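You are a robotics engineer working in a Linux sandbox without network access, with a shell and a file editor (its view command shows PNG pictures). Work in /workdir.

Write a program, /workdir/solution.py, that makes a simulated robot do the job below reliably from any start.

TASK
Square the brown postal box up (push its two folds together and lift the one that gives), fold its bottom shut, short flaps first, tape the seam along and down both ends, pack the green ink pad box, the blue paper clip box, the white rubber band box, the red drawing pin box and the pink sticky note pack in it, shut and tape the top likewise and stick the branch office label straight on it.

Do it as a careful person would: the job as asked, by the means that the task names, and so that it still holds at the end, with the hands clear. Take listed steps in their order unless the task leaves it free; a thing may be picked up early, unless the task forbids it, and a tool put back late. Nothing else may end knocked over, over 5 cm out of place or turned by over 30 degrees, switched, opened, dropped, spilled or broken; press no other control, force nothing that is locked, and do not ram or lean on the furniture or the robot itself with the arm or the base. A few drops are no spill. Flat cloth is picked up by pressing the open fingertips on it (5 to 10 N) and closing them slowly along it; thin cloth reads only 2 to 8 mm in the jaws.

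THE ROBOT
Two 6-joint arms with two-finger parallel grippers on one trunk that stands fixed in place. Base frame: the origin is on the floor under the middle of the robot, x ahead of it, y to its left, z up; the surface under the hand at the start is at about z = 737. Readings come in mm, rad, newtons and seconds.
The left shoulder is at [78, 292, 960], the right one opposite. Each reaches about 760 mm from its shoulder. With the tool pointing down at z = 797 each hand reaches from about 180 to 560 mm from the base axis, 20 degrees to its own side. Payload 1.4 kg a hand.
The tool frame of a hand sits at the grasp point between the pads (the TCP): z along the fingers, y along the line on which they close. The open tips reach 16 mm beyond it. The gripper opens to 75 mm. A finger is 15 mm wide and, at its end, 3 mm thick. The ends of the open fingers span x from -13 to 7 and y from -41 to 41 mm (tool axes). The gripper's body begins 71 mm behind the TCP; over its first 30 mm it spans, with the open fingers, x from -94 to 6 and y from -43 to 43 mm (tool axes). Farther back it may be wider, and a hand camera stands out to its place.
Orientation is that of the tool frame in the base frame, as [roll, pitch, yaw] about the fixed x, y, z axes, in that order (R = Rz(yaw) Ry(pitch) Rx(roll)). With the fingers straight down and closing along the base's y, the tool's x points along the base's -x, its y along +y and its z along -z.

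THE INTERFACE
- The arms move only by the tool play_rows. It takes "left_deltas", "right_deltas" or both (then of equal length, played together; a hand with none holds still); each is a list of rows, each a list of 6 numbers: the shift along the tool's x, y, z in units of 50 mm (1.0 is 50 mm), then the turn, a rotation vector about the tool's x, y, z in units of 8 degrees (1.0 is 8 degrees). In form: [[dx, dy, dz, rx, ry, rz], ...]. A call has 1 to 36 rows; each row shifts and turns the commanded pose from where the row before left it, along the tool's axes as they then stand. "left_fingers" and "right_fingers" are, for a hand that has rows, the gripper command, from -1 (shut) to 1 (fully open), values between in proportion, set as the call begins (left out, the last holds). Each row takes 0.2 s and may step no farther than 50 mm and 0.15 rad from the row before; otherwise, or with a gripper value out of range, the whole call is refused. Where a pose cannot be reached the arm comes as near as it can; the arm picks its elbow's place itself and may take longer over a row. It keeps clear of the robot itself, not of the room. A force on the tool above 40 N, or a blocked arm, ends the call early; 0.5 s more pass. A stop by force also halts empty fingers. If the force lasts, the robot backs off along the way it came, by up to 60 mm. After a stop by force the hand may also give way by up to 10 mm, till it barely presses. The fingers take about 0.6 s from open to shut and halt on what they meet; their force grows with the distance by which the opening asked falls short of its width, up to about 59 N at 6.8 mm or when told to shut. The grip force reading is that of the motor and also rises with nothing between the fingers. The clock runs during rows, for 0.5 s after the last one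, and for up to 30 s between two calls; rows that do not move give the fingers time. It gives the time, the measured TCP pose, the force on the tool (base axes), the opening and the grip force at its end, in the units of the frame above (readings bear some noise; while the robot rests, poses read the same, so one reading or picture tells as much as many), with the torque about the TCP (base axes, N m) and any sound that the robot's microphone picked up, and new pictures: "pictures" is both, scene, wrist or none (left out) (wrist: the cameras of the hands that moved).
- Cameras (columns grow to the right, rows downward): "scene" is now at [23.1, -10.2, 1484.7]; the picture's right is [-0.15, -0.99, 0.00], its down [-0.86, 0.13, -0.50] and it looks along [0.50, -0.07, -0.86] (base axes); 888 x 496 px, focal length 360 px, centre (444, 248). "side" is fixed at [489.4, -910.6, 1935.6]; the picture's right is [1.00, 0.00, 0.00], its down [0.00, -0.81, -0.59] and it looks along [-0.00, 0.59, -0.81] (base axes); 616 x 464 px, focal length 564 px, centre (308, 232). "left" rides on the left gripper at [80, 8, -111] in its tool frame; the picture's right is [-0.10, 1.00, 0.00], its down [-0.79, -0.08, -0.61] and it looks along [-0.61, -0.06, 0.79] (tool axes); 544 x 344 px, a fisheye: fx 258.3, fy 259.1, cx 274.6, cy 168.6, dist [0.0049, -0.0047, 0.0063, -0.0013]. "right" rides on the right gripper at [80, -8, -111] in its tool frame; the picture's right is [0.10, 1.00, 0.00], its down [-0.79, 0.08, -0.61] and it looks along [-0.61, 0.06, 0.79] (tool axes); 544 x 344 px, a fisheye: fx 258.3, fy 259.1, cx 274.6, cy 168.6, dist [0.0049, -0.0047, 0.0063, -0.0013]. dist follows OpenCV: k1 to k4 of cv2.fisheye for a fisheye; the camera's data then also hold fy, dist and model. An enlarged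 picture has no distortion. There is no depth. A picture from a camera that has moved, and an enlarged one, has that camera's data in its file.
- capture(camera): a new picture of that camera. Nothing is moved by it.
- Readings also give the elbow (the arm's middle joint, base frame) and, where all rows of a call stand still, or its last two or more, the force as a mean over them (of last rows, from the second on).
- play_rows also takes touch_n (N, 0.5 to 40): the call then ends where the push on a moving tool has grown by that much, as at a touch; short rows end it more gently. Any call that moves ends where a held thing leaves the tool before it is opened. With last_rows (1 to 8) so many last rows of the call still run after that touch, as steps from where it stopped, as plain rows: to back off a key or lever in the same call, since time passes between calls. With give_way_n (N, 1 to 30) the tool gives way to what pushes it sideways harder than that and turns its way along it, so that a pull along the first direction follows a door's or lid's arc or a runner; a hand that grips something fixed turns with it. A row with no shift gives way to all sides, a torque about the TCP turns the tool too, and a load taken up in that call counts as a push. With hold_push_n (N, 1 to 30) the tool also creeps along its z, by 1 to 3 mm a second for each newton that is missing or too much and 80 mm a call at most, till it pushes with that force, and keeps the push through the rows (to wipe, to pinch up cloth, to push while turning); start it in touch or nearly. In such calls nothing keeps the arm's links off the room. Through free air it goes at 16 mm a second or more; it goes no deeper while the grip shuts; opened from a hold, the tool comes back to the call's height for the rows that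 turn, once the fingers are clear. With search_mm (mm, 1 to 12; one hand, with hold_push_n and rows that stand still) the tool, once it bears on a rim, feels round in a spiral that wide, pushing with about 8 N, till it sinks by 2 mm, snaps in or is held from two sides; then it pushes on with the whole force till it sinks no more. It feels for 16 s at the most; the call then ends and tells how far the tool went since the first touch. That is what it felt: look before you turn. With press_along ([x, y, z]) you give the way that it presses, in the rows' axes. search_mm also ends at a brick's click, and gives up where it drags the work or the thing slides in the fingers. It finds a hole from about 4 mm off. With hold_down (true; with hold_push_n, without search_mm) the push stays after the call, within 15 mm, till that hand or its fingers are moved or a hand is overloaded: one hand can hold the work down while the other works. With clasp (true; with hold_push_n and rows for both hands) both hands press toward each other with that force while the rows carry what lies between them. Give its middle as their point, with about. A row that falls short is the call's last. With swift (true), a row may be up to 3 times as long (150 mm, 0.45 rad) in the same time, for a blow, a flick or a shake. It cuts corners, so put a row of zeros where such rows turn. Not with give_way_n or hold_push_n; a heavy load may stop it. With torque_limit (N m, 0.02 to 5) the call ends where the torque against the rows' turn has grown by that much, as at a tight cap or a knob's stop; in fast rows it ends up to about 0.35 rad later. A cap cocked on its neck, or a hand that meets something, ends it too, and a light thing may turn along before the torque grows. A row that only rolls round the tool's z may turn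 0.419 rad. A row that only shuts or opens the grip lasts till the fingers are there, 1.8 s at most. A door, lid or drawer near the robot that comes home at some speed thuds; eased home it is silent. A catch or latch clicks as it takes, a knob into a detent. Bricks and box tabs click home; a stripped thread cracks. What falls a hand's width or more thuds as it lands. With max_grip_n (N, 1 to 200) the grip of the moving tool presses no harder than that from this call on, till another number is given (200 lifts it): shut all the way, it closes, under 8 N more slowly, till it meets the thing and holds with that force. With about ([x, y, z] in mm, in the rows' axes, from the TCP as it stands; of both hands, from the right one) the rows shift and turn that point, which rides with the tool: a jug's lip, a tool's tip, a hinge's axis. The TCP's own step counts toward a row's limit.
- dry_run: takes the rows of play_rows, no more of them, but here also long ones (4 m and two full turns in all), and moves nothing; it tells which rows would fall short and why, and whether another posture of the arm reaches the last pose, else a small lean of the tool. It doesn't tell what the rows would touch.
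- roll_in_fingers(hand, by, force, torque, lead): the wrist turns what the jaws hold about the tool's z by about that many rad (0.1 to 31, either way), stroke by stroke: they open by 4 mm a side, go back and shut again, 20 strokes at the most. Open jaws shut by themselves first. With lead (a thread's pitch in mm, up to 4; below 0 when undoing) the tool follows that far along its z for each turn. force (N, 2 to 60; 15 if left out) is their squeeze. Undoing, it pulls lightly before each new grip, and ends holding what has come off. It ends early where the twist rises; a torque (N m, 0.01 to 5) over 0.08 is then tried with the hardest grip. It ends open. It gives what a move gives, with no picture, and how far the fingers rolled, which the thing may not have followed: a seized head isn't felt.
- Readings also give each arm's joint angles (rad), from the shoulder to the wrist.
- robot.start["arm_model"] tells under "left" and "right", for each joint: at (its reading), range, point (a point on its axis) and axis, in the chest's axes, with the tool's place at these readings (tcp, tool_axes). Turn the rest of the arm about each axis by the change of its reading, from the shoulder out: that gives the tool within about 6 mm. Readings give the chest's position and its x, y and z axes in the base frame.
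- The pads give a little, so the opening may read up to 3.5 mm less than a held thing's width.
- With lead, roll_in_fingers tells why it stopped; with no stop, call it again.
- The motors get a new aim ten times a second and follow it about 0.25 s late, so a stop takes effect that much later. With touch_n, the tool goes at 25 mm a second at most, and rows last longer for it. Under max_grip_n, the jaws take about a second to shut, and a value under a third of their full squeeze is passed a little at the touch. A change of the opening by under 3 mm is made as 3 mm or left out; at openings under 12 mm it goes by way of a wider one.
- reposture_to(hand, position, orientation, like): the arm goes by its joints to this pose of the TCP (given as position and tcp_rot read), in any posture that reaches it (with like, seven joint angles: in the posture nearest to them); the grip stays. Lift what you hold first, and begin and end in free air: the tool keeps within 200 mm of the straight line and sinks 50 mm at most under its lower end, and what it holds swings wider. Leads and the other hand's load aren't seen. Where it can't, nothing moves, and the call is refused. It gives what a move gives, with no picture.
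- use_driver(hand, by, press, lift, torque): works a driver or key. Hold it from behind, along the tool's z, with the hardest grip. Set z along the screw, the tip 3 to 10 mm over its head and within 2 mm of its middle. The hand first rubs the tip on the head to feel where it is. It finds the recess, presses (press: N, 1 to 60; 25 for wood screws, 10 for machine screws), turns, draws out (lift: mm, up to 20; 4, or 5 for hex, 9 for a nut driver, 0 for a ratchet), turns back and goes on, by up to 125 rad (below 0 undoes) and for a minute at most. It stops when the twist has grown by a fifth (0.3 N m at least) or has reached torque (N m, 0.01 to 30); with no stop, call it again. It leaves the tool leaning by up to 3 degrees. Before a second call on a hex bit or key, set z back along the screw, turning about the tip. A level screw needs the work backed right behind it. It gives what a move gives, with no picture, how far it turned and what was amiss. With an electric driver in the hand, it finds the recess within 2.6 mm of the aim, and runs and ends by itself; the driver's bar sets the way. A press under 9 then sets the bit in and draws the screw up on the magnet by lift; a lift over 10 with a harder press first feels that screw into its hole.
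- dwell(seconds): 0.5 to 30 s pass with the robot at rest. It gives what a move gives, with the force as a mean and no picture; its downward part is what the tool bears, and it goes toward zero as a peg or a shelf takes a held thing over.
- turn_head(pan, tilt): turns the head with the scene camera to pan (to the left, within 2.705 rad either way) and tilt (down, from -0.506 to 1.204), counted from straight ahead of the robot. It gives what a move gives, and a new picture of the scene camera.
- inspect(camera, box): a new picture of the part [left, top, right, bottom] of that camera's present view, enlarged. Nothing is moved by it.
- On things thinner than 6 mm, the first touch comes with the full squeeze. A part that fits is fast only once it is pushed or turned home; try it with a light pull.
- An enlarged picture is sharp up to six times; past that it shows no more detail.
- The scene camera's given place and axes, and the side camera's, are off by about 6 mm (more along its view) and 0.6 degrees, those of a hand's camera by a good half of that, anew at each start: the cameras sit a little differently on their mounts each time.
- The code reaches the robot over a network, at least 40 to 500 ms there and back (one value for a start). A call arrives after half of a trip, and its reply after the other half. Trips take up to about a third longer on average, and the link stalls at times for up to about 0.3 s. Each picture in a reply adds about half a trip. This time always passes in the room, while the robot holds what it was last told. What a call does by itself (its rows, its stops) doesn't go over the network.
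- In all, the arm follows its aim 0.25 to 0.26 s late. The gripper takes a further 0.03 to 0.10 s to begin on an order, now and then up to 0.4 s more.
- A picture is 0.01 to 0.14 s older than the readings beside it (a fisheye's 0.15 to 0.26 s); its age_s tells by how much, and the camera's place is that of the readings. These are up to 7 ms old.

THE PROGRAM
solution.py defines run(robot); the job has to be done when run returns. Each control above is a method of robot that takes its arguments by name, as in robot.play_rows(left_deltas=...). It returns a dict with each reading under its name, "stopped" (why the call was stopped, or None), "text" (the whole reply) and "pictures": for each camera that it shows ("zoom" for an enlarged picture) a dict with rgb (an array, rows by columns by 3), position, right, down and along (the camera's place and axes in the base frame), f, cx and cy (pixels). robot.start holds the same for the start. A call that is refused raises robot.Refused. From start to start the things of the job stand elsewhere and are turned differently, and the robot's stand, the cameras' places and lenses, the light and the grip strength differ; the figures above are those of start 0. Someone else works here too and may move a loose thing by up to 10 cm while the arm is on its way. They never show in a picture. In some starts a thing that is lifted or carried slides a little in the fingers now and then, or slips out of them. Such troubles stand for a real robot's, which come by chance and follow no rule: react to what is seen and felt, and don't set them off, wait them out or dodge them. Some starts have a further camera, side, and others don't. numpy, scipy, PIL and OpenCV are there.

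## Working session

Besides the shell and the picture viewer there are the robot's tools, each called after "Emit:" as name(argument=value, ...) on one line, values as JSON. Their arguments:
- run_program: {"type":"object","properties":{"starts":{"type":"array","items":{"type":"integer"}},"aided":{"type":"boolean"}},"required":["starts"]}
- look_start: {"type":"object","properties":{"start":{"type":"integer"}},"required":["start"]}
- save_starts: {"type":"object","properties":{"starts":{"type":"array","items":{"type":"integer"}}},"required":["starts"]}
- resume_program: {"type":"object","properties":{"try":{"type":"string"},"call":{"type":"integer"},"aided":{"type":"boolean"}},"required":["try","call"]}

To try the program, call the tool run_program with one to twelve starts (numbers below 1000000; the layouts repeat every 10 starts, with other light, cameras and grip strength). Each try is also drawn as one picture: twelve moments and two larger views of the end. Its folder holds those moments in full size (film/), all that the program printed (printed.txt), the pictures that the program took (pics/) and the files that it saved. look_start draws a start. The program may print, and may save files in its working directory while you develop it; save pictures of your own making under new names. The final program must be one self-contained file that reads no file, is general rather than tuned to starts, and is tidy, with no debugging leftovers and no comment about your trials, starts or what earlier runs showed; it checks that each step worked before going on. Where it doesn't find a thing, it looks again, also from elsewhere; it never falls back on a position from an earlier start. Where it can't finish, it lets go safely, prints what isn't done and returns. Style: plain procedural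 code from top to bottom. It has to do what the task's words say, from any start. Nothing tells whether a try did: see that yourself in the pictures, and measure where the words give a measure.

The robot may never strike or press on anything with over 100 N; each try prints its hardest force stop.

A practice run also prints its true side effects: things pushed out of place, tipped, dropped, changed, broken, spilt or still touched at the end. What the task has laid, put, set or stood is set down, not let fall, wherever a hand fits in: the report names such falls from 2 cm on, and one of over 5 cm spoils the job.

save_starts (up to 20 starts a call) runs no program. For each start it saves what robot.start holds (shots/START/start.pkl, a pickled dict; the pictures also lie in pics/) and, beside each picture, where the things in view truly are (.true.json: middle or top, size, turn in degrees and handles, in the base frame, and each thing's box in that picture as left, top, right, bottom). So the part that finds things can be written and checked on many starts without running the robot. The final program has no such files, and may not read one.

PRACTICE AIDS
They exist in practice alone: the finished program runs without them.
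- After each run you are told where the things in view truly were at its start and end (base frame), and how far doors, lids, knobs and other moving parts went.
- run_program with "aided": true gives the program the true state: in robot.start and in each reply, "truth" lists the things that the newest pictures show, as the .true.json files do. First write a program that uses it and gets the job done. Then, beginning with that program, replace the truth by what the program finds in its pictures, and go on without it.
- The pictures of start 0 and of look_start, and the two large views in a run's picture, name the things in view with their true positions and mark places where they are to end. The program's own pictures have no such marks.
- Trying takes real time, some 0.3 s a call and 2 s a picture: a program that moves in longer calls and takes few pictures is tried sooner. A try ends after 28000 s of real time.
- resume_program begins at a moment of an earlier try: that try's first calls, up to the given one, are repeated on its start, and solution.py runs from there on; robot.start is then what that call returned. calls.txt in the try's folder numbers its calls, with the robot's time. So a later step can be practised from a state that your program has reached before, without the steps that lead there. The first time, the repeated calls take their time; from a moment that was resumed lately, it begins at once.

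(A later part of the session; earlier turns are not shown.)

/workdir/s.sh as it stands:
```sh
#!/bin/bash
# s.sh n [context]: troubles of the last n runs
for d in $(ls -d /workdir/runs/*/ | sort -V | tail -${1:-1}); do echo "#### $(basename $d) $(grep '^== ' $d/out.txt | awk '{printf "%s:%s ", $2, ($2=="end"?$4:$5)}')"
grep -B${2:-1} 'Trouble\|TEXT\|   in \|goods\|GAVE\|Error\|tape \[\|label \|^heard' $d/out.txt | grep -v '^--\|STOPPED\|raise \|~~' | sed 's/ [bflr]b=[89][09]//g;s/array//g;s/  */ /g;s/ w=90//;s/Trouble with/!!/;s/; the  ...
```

Emit:
run_program(starts=[21,22,24,25,27,29], aided=true)

```text
start 21: the program ran to its end; ended at 889 s after 331 calls; force stops 0; side effects: none; picture: runs/102_start21/film.png
truly, at the start (base frame, mm): green ink pad box middle [455.0, 477.0, 769.0], turned -86.0 degrees; brown postal box inside top [500.0, 170.0, 828.0], turned -65.0 degrees; blue paper clip box middle [345.0, 469.0, 771.0], turned -86.0 degrees; white rubber band box middle [529.0, 392.0, 773.0], turned -86.0 degrees; red drawing pin box middle [348.0, 379.0, 772.0], turned -86.0 degrees; pink sticky note pack middle [435.0, 385.0, 774.0], turned -86.0 degrees; branch office label middle [605.0, -331.0, 825.0], turned -74.0 degrees; brown postal box back bottom flap middle [523.0, 15.0, 760.0], turned to 0.0 degrees (shut 90.0, open 0.0); brown postal box front bottom flap middle [460.0, 151.0, 751.0], turned to 0.0 degrees (shut 90.0, open 0.0); brown postal box left bottom flap middle [448.0, 185.0, 758.0], turned to 0.0 degrees (shut 90.0, open 0.0); brown postal box right bottom flap middle [541.0, -15.0, 754.0], turned to -0.0 degrees (shut 90.0, open 0.0); goods board middle [436.0, 430.0, 754.0], turned -86.0 degrees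; brown postal box back wall middle [599.0, 50.0, 760.0], turned to 178.0 degrees (shut 90.0, open 0.0); brown postal box left wall middle [521.0, 218.0, 758.0], turned to 2.0 degrees (shut 90.0, open 0.0); red tape gun middle [577.0, -171.0, 779.0], turned 13.0 degrees
truly, at the end (base frame, mm): brown postal box middle [508.0, -57.0, 871.0], turned -30.0 degrees; green ink pad box middle [455.0, 477.0, 769.0], turned -86.0 degrees; brown postal box inside top [547.0, 9.0, 911.0], turned -30.0 degrees; blue paper clip box middle [345.0, 469.0, 771.0], turned -86.0 degrees; white rubber band box middle [529.0, 392.0, 773.0], turned -86.0 degrees; red drawing pin box middle [348.0, 379.0, 772.0], turned -86.0 degrees; pink sticky note pack middle [435.0, 385.0, 774.0], turned -86.0 degrees; branch office label middle [605.0, -331.0, 825.0], turned -74.0 degrees; red tape gun middle [501.0, -252.0, 779.0], turned 66.0 degrees; label feeder middle [630.0, -324.0, 787.0], turned -74.0 degrees; brown postal box front top flap middle [508.0, -57.0, 787.0], turned to -1.0 degrees (shut 90.0, open 0.0); brown postal box front bottom flap middle [527.0, -24.0, 917.0], turned to 90.2 degrees (shut 90.0, open 0.0); brown postal box right wall middle [644.0, -47.0, 871.0], turned to 89.5 degrees (shut 90.0, open 0.0); brown postal box right top flap middle [644.0, -47.0, 791.0], turned to -0.0 degrees (shut 90.0, open 0.0); brown postal box right bottom flap middle [611.0, -28.0, 913.0], turned to 90.0 degrees (shut 90.0, open 0.0); brown postal box left wall middle [451.0, 66.0, 871.0], turned to 89.5 degrees (shut 90.0, open 0.0)
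truly, parts that move: brown postal box back bottom flap turns from 90 (shut) to 0 (open) degrees: 0 at the start, -13.9 to 90.3 on the way, 90.3 at the end; brown postal box front bottom flap turns from 90 (shut) to 0 (open) degrees: 0 at the start, -1.3 to 90.3 on the way, 90.2 at the end; brown postal box left bottom flap turns from 90 (shut) to 0 (open) degrees: 0 at the start, 0 to 115.8 on the way, 90 at the end; brown postal box right bottom flap turns from 90 (shut) to 0 (open) degrees: -0 at the start, -0 to 109.3 on the way, 90 at the end; brown postal box back wall turns from 90 (shut) to 0 (open) degrees: 178 at the start, 45 to 178 on the way, 90.5 at the end; brown postal box left wall turns from 90 (shut) to 0 (open) degrees: 2 at the start, 2 to 135 on the way, 89.5 at the end; brown postal box left top flap turns from 90 (shut) to 0 (open) degrees: 0 at the start, 0 to 0 on the way, 0 at the end; brown postal box front top flap turns from 90 (shut) to 0 (open) degrees: 0 at the start, -1 to 2 on the way, -1 at the end

start 22: the program ran to its end; ended at 1271 s after 502 calls; force stops 0; side effects: none; picture: runs/102_start22/film.png
truly, at the start (base frame, mm): green ink pad box middle [392.0, 503.0, 757.0], turned -75.0 degrees; brown postal box inside top [412.0, 206.0, 816.0], turned -76.0 degrees; blue paper clip box middle [286.0, 475.0, 759.0], turned -75.0 degrees; white rubber band box middle [481.0, 433.0, 761.0], turned -75.0 degrees; red drawing pin box middle [305.0, 387.0, 760.0], turned -75.0 degrees; pink sticky note pack middle [390.0, 409.0, 762.0], turned -75.0 degrees; branch office label middle [580.0, -300.0, 813.0], turned -52.0 degrees; brown postal box back bottom flap middle [405.0, 50.0, 749.0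], turned to 0.0 degrees (shut 90.0, open 0.0); brown postal box front bottom flap middle [369.0, 195.0, 740.0], turned to 0.0 degrees (shut 90.0, open 0.0); brown postal box left bottom flap middle [364.0, 230.0, 746.0], turned to 0.0 degrees (shut 90.0, open 0.0); brown postal box back wall middle [486.0, 70.0, 749.0], turned to 178.0 degrees (shut 90.0, open 0.0); brown postal box right wall middle [495.0, 35.0, 742.0], turned to 2.0 degrees (shut 90.0, open 0.0); goods board middle [382.0, 454.0, 742.0], turned -75.0 degrees; brown postal box left wall middle [442.0, 249.0, 746.0], turned to 2.0 degrees (shut 90.0, open 0.0); red tape gun middle [519.0, -138.0, 767.0], turned 13.0 degrees; brown postal box back top flap middle [567.0, 90.0, 749.0], turned to 0.0 degrees (shut 90.0, open 0.0)
truly, at the end (base frame, mm): brown postal box middle [542.0, 199.0, 785.0], turned -57.0 degrees; brown postal box inside top [477.0, 158.0, 746.0], turned -57.0 degrees; blue paper clip box middle [453.0, 137.0, 756.0], turned -146.0 degrees; white rubber band box middle [539.0, 121.0, 760.0], turned -148.0 degrees; red drawing pin box middle [498.0, 179.0, 757.0], turned -147.0 degrees; branch office label middle [500.0, 176.0, 833.0], turned 35.0 degrees; brown postal box back top flap middle [445.0, 136.0, 831.0], turned to 90.2 degrees (shut 90.0, open 0.0); brown postal box right top flap middle [517.0, 95.0, 827.0], turned to 90.0 degrees (shut 90.0, open 0.0); brown postal box left top flap middle [437.0, 219.0, 827.0], turned to 90.0 degrees (shut 90.0, open 0.0); brown postal box front top flap middle [510.0, 179.0, 831.0], turned to 90.3 degrees (shut 90.0, open 0.0); brown postal box back wall middle [413.0, 115.0, 785.0], turned to 90.4 degrees (shut 90.0, open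 0.0); brown postal box right wall middle [538.0, 63.0, 785.0], turned to 89.6 degrees (shut 90.0, open 0.0); brown postal box left wall middle [416.0, 251.0, 785.0], turned to 89.6 degrees (shut 90.0, open 0.0); brown postal box back bottom flap middle [445.0, 136.0, 740.0], turned to 90.0 degrees (shut 90.0, open 0.0); brown postal box left bottom flap middle [437.0, 219.0, 743.0], turned to 89.7 degrees (shut 90.0, open 0.0); brown postal box front bottom flap middle [510.0, 179.0, 740.0], turned to 90.0 degrees (shut 90.0, open 0.0)
truly, parts that move: brown postal box back bottom flap turns from 90 (shut) to 0 (open) degrees: 0 at the start, -11.3 to 90.3 on the way, 90 at the end; brown postal box front bottom flap turns from 90 (shut) to 0 (open) degrees: 0 at the start, -1.1 to 90.3 on the way, 90 at the end; brown postal box left bottom flap turns from 90 (shut) to 0 (open) degrees: 0 at the start, 0 to 121.5 on the way, 89.7 at the end; brown postal box back wall turns from 90 (shut) to 0 (open) degrees: 178 at the start, 45 to 178 on the way, 90.4 at the end; brown postal box right wall turns from 90 (shut) to 0 (open) degrees: 2 at the start, 2 to 135 on the way, 89.6 at the end; brown postal box left wall turns from 90 (shut) to 0 (open) degrees: 2 at the start, 2 to 135 on the way, 89.6 at the end; brown postal box back top flap turns from 90 (shut) to 0 (open) degrees: 0 at the start, -2.5 to 90.3 on the way, 90.2 at the end; brown postal box right bottom flap turns from 90 (shut) to 0 (open) degrees: -0 at the start, -0 to 109.9 on the way, 89.7 at the end

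start 24: the program ran to its end; ended at 1783 s after 642 calls; force stops 0; side effects: none; picture: runs/102_start24/film.png
truly, at the start (base frame, mm): brown postal box middle [543.0, 242.0, 744.0], turned -80.0 degrees; green ink pad box middle [467.0, 529.0, 761.0], turned -76.0 degrees; brown postal box inside top [504.0, 236.0, 820.0], turned -80.0 degrees; blue paper clip box middle [360.0, 503.0, 763.0], turned -76.0 degrees; white rubber band box middle [555.0, 457.0, 765.0], turned -76.0 degrees; red drawing pin box middle [378.0, 414.0, 764.0], turned -76.0 degrees; pink sticky note pack middle [463.0, 435.0, 766.0], turned -76.0 degrees; branch office label middle [691.0, -253.0, 817.0], turned -83.0 degrees; brown postal box back bottom flap middle [485.0, 80.0, 753.0], turned to 0.0 degrees (shut 90.0, open 0.0); goods board middle [457.0, 480.0, 746.0], turned -76.0 degrees; brown postal box left bottom flap middle [459.0, 264.0, 750.0], turned to 0.0 degrees (shut 90.0, open 0.0); brown postal box front bottom flap middle [460.0, 228.0, 744.0], turned to 0.0 degrees (shut 90.0, open 0.0); brown postal box back wall middle [568.0, 94.0, 753.0], turned to 178.0 degrees (shut 90.0, open 0.0); brown postal box left wall middle [537.0, 277.0, 750.0], turned to 2.0 degrees (shut 90.0, open 0.0); red tape gun middle [603.0, -110.0, 771.0], turned 15.0 degrees
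truly, at the end (base frame, mm): brown postal box middle [577.0, 127.0, 789.0], turned -23.0 degrees; green ink pad box middle [608.0, 58.0, 790.0], turned -114.0 degrees; brown postal box inside top [547.0, 57.0, 750.0], turned -23.0 degrees; blue paper clip box middle [534.0, 26.0, 760.0], turned -113.0 degrees; white rubber band box middle [614.0, 63.0, 764.0], turned -112.0 degrees; red drawing pin box middle [549.0, 89.0, 761.0], turned -113.0 degrees; pink sticky note pack middle [598.0, -3.0, 765.0], turned -111.0 degrees; branch office label middle [691.0, -253.0, 817.0], turned -83.0 degrees; brown postal box left top flap middle [479.0, 85.0, 831.0], turned to 90.0 degrees (shut 90.0, open 0.0); brown postal box back top flap middle [532.0, 21.0, 835.0], turned to 90.3 degrees (shut 90.0, open 0.0); brown postal box front top flap middle [562.0, 92.0, 835.0], turned to 90.3 degrees (shut 90.0, open 0.0); brown postal box back wall middle [516.0, -14.0, 789.0], turned to 90.1 degrees (shut 90.0, open 0.0); brown postal box left wall middle [444.0, 100.0, 789.0], turned to 89.9 degrees (shut 90.0, open 0.0); brown postal box right top flap middle [614.0, 27.0, 831.0], turned to 90.0 degrees (shut 90.0, open 0.0); brown postal box left bottom flap middle [479.0, 85.0, 747.0], turned to 89.7 degrees (shut 90.0, open 0.0); brown postal box back bottom flap middle [532.0, 21.0, 744.0], turned to 90.0 degrees (shut 90.0, open 0.0)
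truly, parts that move: brown postal box back bottom flap turns from 90 (shut) to 0 (open) degrees: 0 at the start, -12.8 to 90.3 on the way, 90 at the end; brown postal box left bottom flap turns from 90 (shut) to 0 (open) degrees: 0 at the start, 0 to 109.7 on the way, 89.7 at the end; brown postal box front bottom flap turns from 90 (shut) to 0 (open) degrees: 0 at the start, -0.9 to 90.4 on the way, 90 at the end; brown postal box back wall turns from 90 (shut) to 0 (open) degrees: 178 at the start, 45 to 178 on the way, 90.1 at the end; brown postal box left wall turns from 90 (shut) to 0 (open) degrees: 2 at the start, 2 to 135 on the way, 89.9 at the end; brown postal box right bottom flap turns from 90 (shut) to 0 (open) degrees: -0 at the start, -0 to 114.4 on the way, 89.7 at the end; brown postal box back top flap turns from 90 (shut) to 0 (open) degrees: 0 at the start, -1.5 to 90.3 on the way, 90.3 at the end; brown postal box front top flap turns from 90 (shut) to 0 (open) degrees: 0 at the start, -1.2 to 90.3 on the way, 90.3 at the end

start 25: the program ran to its end; ended at 1391 s after 514 calls; force stops 0; side effects: none; picture: runs/102_start25/film.png
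truly, at the start (base frame, mm): brown postal box middle [392.0, 127.0, 734.0], turned -83.0 degrees; green ink pad box middle [379.0, 445.0, 751.0], turned -88.0 degrees; brown postal box inside top [353.0, 123.0, 810.0], turned -83.0 degrees; blue paper clip box middle [269.0, 441.0, 753.0], turned -88.0 degrees; white rubber band box middle [450.0, 357.0, 755.0], turned -88.0 degrees; red drawing pin box middle [268.0, 351.0, 754.0], turned -88.0 degrees; pink sticky note pack middle [356.0, 354.0, 756.0], turned -88.0 degrees; branch office label middle [471.0, -401.0, 807.0], turned -57.0 degrees; goods board middle [358.0, 399.0, 736.0], turned -88.0 degrees; label feeder middle [493.0, -387.0, 769.0], turned -57.0 degrees; red tape gun middle [408.0, -223.0, 761.0], turned 8.0 degrees; brown postal box left wall middle [388.0, 162.0, 740.0], turned to 2.0 degrees (shut 90.0, open 0.0); brown postal box right bottom flap middle [334.0, -66.0, 736.0], turned to -0.0 degrees (shut 90.0, open 0.0); brown postal box left bottom flap middle [309.0, 153.0, 740.0], turned to 0.0 degrees (shut 90.0, open 0.0); brown postal box left top flap middle [468.0, 171.0, 740.0], turned to 0.0 degrees (shut 90.0, open 0.0); brown postal box right wall middle [413.0, -57.0, 736.0], turned to 2.0 degrees (shut 90.0, open 0.0)
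truly, at the end (base frame, mm): brown postal box middle [506.0, 26.0, 779.0], turned -41.0 degrees; green ink pad box middle [516.0, -50.0, 780.0], turned -132.0 degrees; blue paper clip box middle [438.0, -56.0, 750.0], turned -130.0 degrees; white rubber band box middle [522.0, -44.0, 754.0], turned -129.0 degrees; red drawing pin box middle [463.0, 8.0, 752.0], turned -130.0 degrees; pink sticky note pack middle [486.0, -105.0, 755.0], turned -130.0 degrees; branch office label middle [469.0, -10.0, 828.0], turned 51.0 degrees; brown postal box back top flap middle [430.0, -61.0, 825.0], turned to 90.2 degrees (shut 90.0, open 0.0); brown postal box left top flap middle [400.0, 16.0, 821.0], turned to 90.0 degrees (shut 90.0, open 0.0); brown postal box front top flap middle [481.0, -3.0, 825.0], turned to 90.3 degrees (shut 90.0, open 0.0); brown postal box right top flap middle [511.0, -80.0, 821.0], turned to 90.0 degrees (shut 90.0, open 0.0); brown postal box back wall middle [405.0, -90.0, 779.0], turned to 90.0 degrees (shut 90.0, open 0.0); brown postal box left wall middle [371.0, 41.0, 779.0], turned to 90.0 degrees (shut 90.0, open 0.0); brown postal box right wall middle [540.0, -105.0, 779.0], turned to 90.0 degrees (shut 90.0, open 0.0); brown postal box left bottom flap middle [400.0, 16.0, 737.0], turned to 89.7 degrees (shut 90.0, open 0.0); brown postal box back bottom flap middle [430.0, -61.0, 734.0], turned to 90.0 degrees (shut 90.0, open 0.0)
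truly, parts that move: brown postal box left wall turns from 90 (shut) to 0 (open) degrees: 2 at the start, 2 to 135 on the way, 90 at the end; brown postal box right bottom flap turns from 90 (shut) to 0 (open) degrees: -0 at the start, -0 to 114.7 on the way, 89.7 at the end; brown postal box left bottom flap turns from 90 (shut) to 0 (open) degrees: 0 at the start, 0 to 109.6 on the way, 89.7 at the end; brown postal box left top flap turns from 90 (shut) to 0 (open) degrees: 0 at the start, 0 to 114.2 on the way, 90 at the end; brown postal box right wall turns from 90 (shut) to 0 (open) degrees: 2 at the start, 2 to 135 on the way, 90 at the end; brown postal box front top flap turns from 90 (shut) to 0 (open) degrees: 0 at the start, -10.7 to 90.3 on the way, 90.3 at the end; brown postal box back wall turns from 90 (shut) to 0 (open) degrees: 178 at the start, 45 to 178 on the way, 90 at the end; brown postal box back top flap turns from 90 (shut) to 0 (open) degrees: 0 at the start, -1.8 to 90.3 on the way, 90.2 at the end

start 27: the program ran to its end; ended at 1160 s after 468 calls; force stops 0; side effects: none; picture: runs/102_start27/film.png
truly, at the start (base frame, mm): green ink pad box middle [502.0, 312.0, 752.0], turned -99.0 degrees; brown postal box inside top [422.0, 24.0, 812.0], turned -105.0 degrees; blue paper clip box middle [393.0, 330.0, 754.0], turned -99.0 degrees; white rubber band box middle [555.0, 213.0, 756.0], turned -99.0 degrees; red drawing pin box middle [375.0, 241.0, 755.0], turned -99.0 degrees; pink sticky note pack middle [462.0, 228.0, 757.0], turned -99.0 degrees; branch office label middle [343.0, -509.0, 809.0], turned -75.0 degrees; label feeder middle [368.0, -502.0, 771.0], turned -75.0 degrees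; goods board middle [473.0, 271.0, 737.0], turned -99.0 degrees; red tape gun middle [369.0, -327.0, 762.0], turned -9.0 degrees; brown postal box left bottom flap middle [392.0, 69.0, 742.0], turned to 0.0 degrees (shut 90.0, open 0.0); brown postal box front bottom flap middle [379.0, 36.0, 735.0], turned to 0.0 degrees (shut 90.0, open 0.0); brown postal box left wall middle [469.0, 48.0, 742.0], turned to 2.0 degrees (shut 90.0, open 0.0); brown postal box left top flap middle [546.0, 26.0, 742.0], turned to 0.0 degrees (shut 90.0, open 0.0); brown postal box front top flap middle [541.0, -9.0, 735.0], turned to 0.0 degrees (shut 90.0, open 0.0); brown postal box right wall middle [411.0, -165.0, 738.0], turned to 2.0 degrees (shut 90.0, open 0.0)
truly, at the end (base frame, mm): brown postal box middle [512.0, 0.0, 781.0], turned -45.0 degrees; green ink pad box middle [513.0, -76.0, 782.0], turned -135.0 degrees; brown postal box inside top [457.0, -54.0, 741.0], turned -45.0 degrees; blue paper clip box middle [436.0, -78.0, 752.0], turned -134.0 degrees; white rubber band box middle [520.0, -71.0, 756.0], turned -131.0 degrees; red drawing pin box middle [467.0, -18.0, 753.0], turned -133.0 degrees; pink sticky note pack middle [479.0, -128.0, 757.0], turned -132.0 degrees; branch office label middle [343.0, -509.0, 809.0], turned -75.0 degrees; red tape gun middle [247.0, -375.0, 762.0], turned 55.0 degrees; label feeder middle [368.0, -502.0, 771.0], turned -75.0 degrees; goods board middle [473.0, 271.0, 737.0], turned -99.0 degrees; brown postal box back wall middle [403.0, -108.0, 781.0], turned to 90.1 degrees (shut 90.0, open 0.0); brown postal box left wall middle [379.0, 25.0, 781.0], turned to 89.9 degrees (shut 90.0, open 0.0); brown postal box left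 top flap middle [405.0, -2.0, 825.0], turned to 86.9 degrees (shut 90.0, open 0.0); brown postal box back top flap middle [424.0, -88.0, 851.0], turned to 50.2 degrees (shut 90.0, open 0.0); brown postal box back bottom flap middle [430.0, -81.0, 735.0], turned to 90.0 degrees (shut 90.0, open 0.0)
truly, parts that move: brown postal box left bottom flap turns from 90 (shut) to 0 (open) degrees: 0 at the start, 0 to 110.4 on the way, 89.7 at the end; brown postal box front bottom flap turns from 90 (shut) to 0 (open) degrees: 0 at the start, -0.8 to 90.3 on the way, 90 at the end; brown postal box left wall turns from 90 (shut) to 0 (open) degrees: 2 at the start, 2 to 135 on the way, 89.9 at the end; brown postal box left top flap turns from 90 (shut) to 0 (open) degrees: 0 at the start, 0 to 109.6 on the way, 86.9 at the end; brown postal box front top flap turns from 90 (shut) to 0 (open) degrees: 0 at the start, 0 to 79.3 on the way, 38.7 at the end; brown postal box right wall turns from 90 (shut) to 0 (open) degrees: 2 at the start, 2 to 135 on the way, 89.9 at the end; brown postal box back wall turns from 90 (shut) to 0 (open) degrees: 178 at the start, 45 to 178 on the way, 90.1 at the end; brown postal box back top flap turns from 90 (shut) to 0 (open) degrees: 0 at the start, -1.3 to 90.3 on the way, 50.2 at the end

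start 29: the program ran to its end; ended at 1423 s after 536 calls; force stops 0; side effects: none; picture: runs/102_start29/film.png
truly, at the start (base frame, mm): brown postal box middle [486.0, -43.0, 746.0], turned -94.0 degrees; green ink pad box middle [562.0, 263.0, 764.0], turned -100.0 degrees; brown postal box inside top [446.0, -40.0, 823.0], turned -94.0 degrees; blue paper clip box middle [453.0, 282.0, 766.0], turned -100.0 degrees; white rubber band box middle [614.0, 163.0, 768.0], turned -100.0 degrees; red drawing pin box middle [434.0, 194.0, 767.0], turned -100.0 degrees; pink sticky note pack middle [521.0, 179.0, 769.0], turned -100.0 degrees; branch office label middle [451.0, -566.0, 820.0], turned -80.0 degrees; brown postal box back bottom flap middle [393.0, -187.0, 756.0], turned to 0.0 degrees (shut 90.0, open 0.0); brown postal box front bottom flap middle [402.0, -37.0, 746.0], turned to 0.0 degrees (shut 90.0, open 0.0); brown postal box right bottom flap middle [394.0, -222.0, 749.0], turned to -0.0 degrees (shut 90.0, open 0.0); brown postal box left bottom flap middle [408.0, -3.0, 753.0], turned to 0.0 degrees (shut 90.0, open 0.0); brown postal box back wall middle [476.0, -192.0, 756.0], turned to 178.0 degrees (shut 90.0, open 0.0); goods board middle [533.0, 223.0, 749.0], turned -100.0 degrees; brown postal box right wall middle [474.0, -228.0, 749.0], turned to 2.0 degrees (shut 90.0, open 0.0); brown postal box left wall middle [488.0, -8.0, 753.0], turned to 2.0 degrees (shut 90.0, open 0.0)
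truly, at the end (base frame, mm): brown postal box middle [571.0, 65.0, 792.0], turned -32.0 degrees; green ink pad box middle [588.0, -7.0, 793.0], turned -121.0 degrees; brown postal box inside top [530.0, 0.0, 753.0], turned -32.0 degrees; blue paper clip box middle [519.0, -26.0, 763.0], turned -123.0 degrees; white rubber band box middle [603.0, -7.0, 767.0], turned -125.0 degrees; red drawing pin box middle [544.0, 28.0, 762.0], turned -119.0 degrees; pink sticky note pack middle [571.0, -67.0, 768.0], turned -121.0 degrees; branch office label middle [541.0, 23.0, 840.0], turned 62.0 degrees; brown postal box left top flap middle [468.0, 39.0, 834.0], turned to 89.9 degrees (shut 90.0, open 0.0); brown postal box front top flap middle [551.0, 32.0, 838.0], turned to 90.3 degrees (shut 90.0, open 0.0); brown postal box back top flap middle [510.0, -34.0, 838.0], turned to 90.2 degrees (shut 90.0, open 0.0); brown postal box left wall middle [436.0, 59.0, 792.0], turned to 89.7 degrees (shut 90.0, open 0.0); brown postal box right top flap middle [593.0, -40.0, 834.0], turned to 89.9 degrees (shut 90.0, open 0.0); brown postal box back wall middle [490.0, -66.0, 792.0], turned to 90.3 degrees (shut 90.0, open 0.0); brown postal box left bottom flap middle [468.0, 39.0, 750.0], turned to 89.7 degrees (shut 90.0, open 0.0); brown postal box back bottom flap middle [510.0, -34.0, 746.0], turned to 90.0 degrees (shut 90.0, open 0.0)
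truly, parts that move: brown postal box back bottom flap turns from 90 (shut) to 0 (open) degrees: 0 at the start, -12.4 to 90.2 on the way, 90 at the end; brown postal box front bottom flap turns from 90 (shut) to 0 (open) degrees: 0 at the start, -1.6 to 90.3 on the way, 90 at the end; brown postal box right bottom flap turns from 90 (shut) to 0 (open) degrees: -0 at the start, -0 to 110.1 on the way, 89.7 at the end; brown postal box left bottom flap turns from 90 (shut) to 0 (open) degrees: 0 at the start, 0 to 108.9 on the way, 89.7 at the end; brown postal box back wall turns from 90 (shut) to 0 (open) degrees: 178 at the start, 45 to 178 on the way, 90.3 at the end; brown postal box right wall turns from 90 (shut) to 0 (open) degrees: 2 at the start, 2 to 135 on the way, 89.7 at the end; brown postal box left wall turns from 90 (shut) to 0 (open) degrees: 2 at the start, 2 to 135 on the way, 89.7 at the end; brown postal box back top flap turns from 90 (shut) to 0 (open) degrees: 0 at the start, -1.5 to 90.3 on the way, 90.2 at the end
```

```bash
cd /workdir && ./s.sh 6 0
```

```text
#### 102_start21 0:0 1:14 2:47 3:57 4:71 5:85 6:105 7:117 8:138 
!! taping the bottom: the tape does not hold the seam from end to end.
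192 in tape_seam
!! taping the bottom: the tape does not hold the seam from end to end.
232 in tape_seam
!! taping the bottom: the tape does not hold the seam from end to end.
271 in tape_seam
327 TEXT ["right hand out of reach, approached as far as the arm can: row 1 (row 1: the arm can't take that pose from this posture; short by 0.0 mm and 0.052 rad)"]
!! taping the bottom: an arm did not follow its aim.
328 in tape_seam put_back set_down move play
GAVE UP
heard 179:rrr 180:rr 181:snap 212:r 213:r 214:rrr 219:rrr 221:snap 251:r 252:r 253:rrr 258:rrr 259:rr 260:snap 310:r 311:r 312:rrr 317:rrr 318:rr 319:snap
#### 102_start22 0:0 1:14 2:43 3:54 4:68 5:82 6:102 7:114 8:135 10:220 11:220 12:239 13:258 14:278 15:298 16:318 17:343 18:357 19:377 20:389 21:409 23:463 end:500 
 tape [0 0 1] 1.0 1.3 tape [0 0 1] 1.0 1.4 tape [0 1 0] 1.0 1.7== 9 overturn call 188 t 504.7
 goods gr[ 21 -58 48] bl[-33 -4 18] wh[ 31 -63 22] re[28 8 19] pi[-37 -69 23]
 tape [0 0 1] 1.0 1.3 tape [0 1 0] 1.0 1.1== 22 put_gun_home call 447 t 1129.4
== 23 stick_label call 463 t 1162.3
 label seat [ 0.9 5.3 1.8 -1.4] q 0.29 white 0.96
491 label [ 7.7 -9.8 -0.3] yaw-0.6 w=89 bt=90 ft=90 lt=90 rt=90 | 
heard 167:r 168:r 169:rrr 174:rrr 175:rr 176:snap 426:rsnapr 427:r 428:rrr 432:r 433:rr 434:rsnapr 435:rsnap
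#### 102_start24 0:0 1:14 2:42 3:53 4:77 5:91 6:111 7:123 8:154 10:325 11:346 12:363 13:380 14:396 15:415 16:434 17:459 18:473 19:493 20:505 21:526 
!! taping the bottom: the tape does not hold the seam from end to end.
202 in tape_seam
 tape [0 0 1] 1.0 1.4 tape [0 1 0] 0.6 0.7!! taping the bottom: the tape does not hold the seam from end to end.
243 in tape_seam
 tape [0 0 1] 1.0 1.4 tape [0 1 0] 1.0 1.3== 9 overturn call 283 t 813.4
 goods gr[ 26 -55 48] bl[-33 -1 18] wh[ 32 -60 22] re[31 11 19] pi[-35 -72 23]
!! taping the top: the tape does not hold the seam from end to end.
566 in tape_seam
 leg [-23. 17. -29.] rr!! taping the top: the tape gun's roller has left its way.
594 in tape_seam lay_strip roll_along
!! taping the top: the tape does not hold the seam from end to end.
641 in tape_seam
ENOUGH Error
heard 271:r 272:snap 546:rsnapr 547:r 548:rrr 553:rrr 555:snaprsnap 587:rsnapr 588:r 589:rrr 591:r 594:rr 598:snap 621:rsnapr 622:r 623:rrr 625:r 628:rr 629:r 630:snaprsn
#### 102_start25 0:0 1:14 2:42 3:52 4:66 5:80 6:100 7:112 8:144 10:238 11:238 12:253 13:271 14:310 15:327 16:346 17:371 18:385 19:405 20:417 21:437 23:488 end:512 
 tape [0 0 1] 1.0 1.3 tape [0 0 1] 1.0 1.3 tape [0 1 0] 1.0 1.6== 9 overturn call 197 t 569.7
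!! packing thing 3 of 5: stopped in row 5 (left hand): the held thing left the tool
282 in pack_next move play
 goods gr[ 24 -58 48] bl[-30 -4 18] wh[ 33 -57 22] re[35 22 20] pi[-35 -71 23]
 tape [0 0 1] 1.0 1.2 tape [0 1 0] 1.0 1.2 tape [ 0 -1 0] 1.0 1.0== 22 put_gun_home call 472 t 1275.9
== 23 stick_label call 488 t 1308.7
 label seat [-4. 5.9 -0.5 1.6] q 0.24 white 1.00
503 label [ 8.4 -4.9 2. ] yaw+0.4 bt=90 ft=90 lt=90 rt=90 | 
heard 176:r 177:r 178:rrr 183:rrr 184:r 185:snap 452:rsnapr 453:r 454:rrr 459:rr 460:rrsnapr 461:rsnap
#### 102_start27 0:0 1:14 2:43 3:54 4:68 5:82 6:102 7:114 8:126 10:216 11:226 12:244 13:266 14:286 15:305 16:323 17:348 18:362 19:382 20:394 21:414 
149 TEXT ["right hand out of reach, approached as far as the arm can: row 2 (row 2: the arm would meet the robot's body; short by 7.0 mm and 0.0 rad)"]
!! taping the bottom: an arm did not follow its aim.
150 in tape_seam take_gun move play
153 TEXT ["right hand out of reach, approached as far as the arm can: row 1 (row 1: the arm would meet the robot's body; short by 4.0 mm and 0.017 rad)"]
!! letting go: an arm did not follow its aim.
 tape [0 0 1] 1.0 1.3 tape [0 1 0] 1.0 1.5== 9 overturn call 194 t 516.9
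 goods gr[ 24 -55 48] bl[-31 -4 18] wh[ 32 -56 22] re[34 19 19] pi[-36 -68 23]
420 TEXT ["right hand out of reach, approached as far as the arm can: row 1 (row 1: the arm would meet the robot's body; short by 10.0 mm and 0.0 rad)"]
!! taping the top: an arm did not follow its aim.
421 in tape_seam take_gun move play
424 TEXT ["right hand out of reach, approached as far as the arm can: row 1 (row 1: the arm would meet the robot's body; short by 3.0 mm and 0.017 rad)"]
!! letting go: stopped in row 2 (right hand): the arm was blocked (arm near the robot's body)
433 TEXT ["right hand out of reach, approached as far as the arm can: row 20 (row 20: the arm would meet the robot's body; short by 6.0 mm and 0.07 rad)"]
437 TEXT ["right hand out of reach, approached as far as the arm can: row 1 (row 1: the arm would meet the robot's body; short by 12.0 mm and 0.0 rad)"]
!! taping the top: an arm did not follow its aim.
438 in tape_seam take_gun move play
441 TEXT ["right hand out of reach, approached as far as the arm can: row 1 (row 1: the arm would meet the robot's body; short by 4.0 mm and 0.017 rad)"]
!! letting go: an arm did not follow its aim.
450 TEXT ["right hand out of reach, approached as far as the arm can: row 20 (row 20: the arm would meet the robot's body; short by 5.0 mm and 0.07 rad)"]
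454 TEXT ["right hand out of reach, approached as far as the arm can: row 1 (row 1: the arm would meet the robot's body; short by 12.0 mm and 0.0 rad)"]
!! taping the top: an arm did not follow its aim.
455 in tape_seam take_gun move play
466 TEXT ["right hand out of reach, approached as far as the arm can: row 2 (row 2: the arm would meet the robot's body; short by 9.0 mm and 0.0 rad)"]
!! taping the top: an arm did not follow its aim.
467 in tape_seam take_gun move play
ENOUGH Error
heard 173:r 174:r 175:rrr 180:rrr 181:r 182:snap
#### 102_start29 0:0 1:14 2:42 3:52 4:66 5:80 6:100 7:112 8:132 10:207 11:217 12:234 13:253 14:303 15:353 16:373 17:398 18:412 19:432 20:444 21:454 23:507 end:534 
 tape [0 0 1] 1.0 1.4 tape [0 0 1] 1.0 1.5 tape [0 1 0] 1.0 1.5== 9 overturn call 186 t 534.6
!! packing thing 3 of 5: the fingers missed the blue paper clip box.
264 in pack_next
!! packing thing 3 of 5: the fingers missed the blue paper clip box.
279 in pack_next
!! packing thing 4 of 5: the fingers missed the red drawing pin box.
315 in pack_next
!! packing thing 4 of 5: the box did not come along.
330 in pack_next bring_box carry
 goods gr[ 26 -53 48] bl[-26 -6 18] wh[ 33 -65 22] re[32 4 17] pi[-35 -69 23]
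 tape [0 0 1] 1.0 1.3 tape [0 0 1] 1.0 1.2 tape [0 1 0] 1.0 1.0== 22 put_gun_home call 491 t 1299.1
== 23 stick_label call 507 t 1334.2
 label seat [2.3 6. 5.9 2.1] q 0.10 white 0.88
525 label [5. 7.3 3. ] yaw+0.9 w=89 bt=90 ft=90 lt=90 rt=90 | 
heard 165:r 166:r 167:rrr 172:rr 173:r 174:snap 471:rsnapr 472:r 473:rrr 478:rr 479:rsnapr 480:rsnap
```

```bash
cd /workdir; ls; wc -l src/*.py; ls runs | tail -12
```

```text
__pycache__
build.py
dev.py
ed
exp.py
final.py
final_solution.py
full.py
job.py
l.sh
last.sh
lib.py
lint.py
lu.py
mock.py
mocks.sh
mont.py
off.py
old
outs.sh
pics
runs
s.sh
shots
solution.py
src
start0
sub.py
t.py
t1.py
t2.py
v
vf.py
which.py
wrapper.py
    93 src/00_basics.py
   112 src/10_arm.py
   146 src/20_motion.py
   156 src/30_plan.py
    90 src/40_camera.py
   112 src/45_survey.py
   114 src/50_fit.py
   285 src/55_things.py
   141 src/60_square.py
   250 src/62_carry.py
   213 src/64_fold.py
   254 src/70_tape.py
    83 src/75_pack.py
   118 src/80_label.py
   115 src/90_main.py
  2282 total
101_start21
101_start22
101_start24
101_start25
101_start27
101_start29
102_start21
102_start22
102_start24
102_start25
102_start27
102_start29
```

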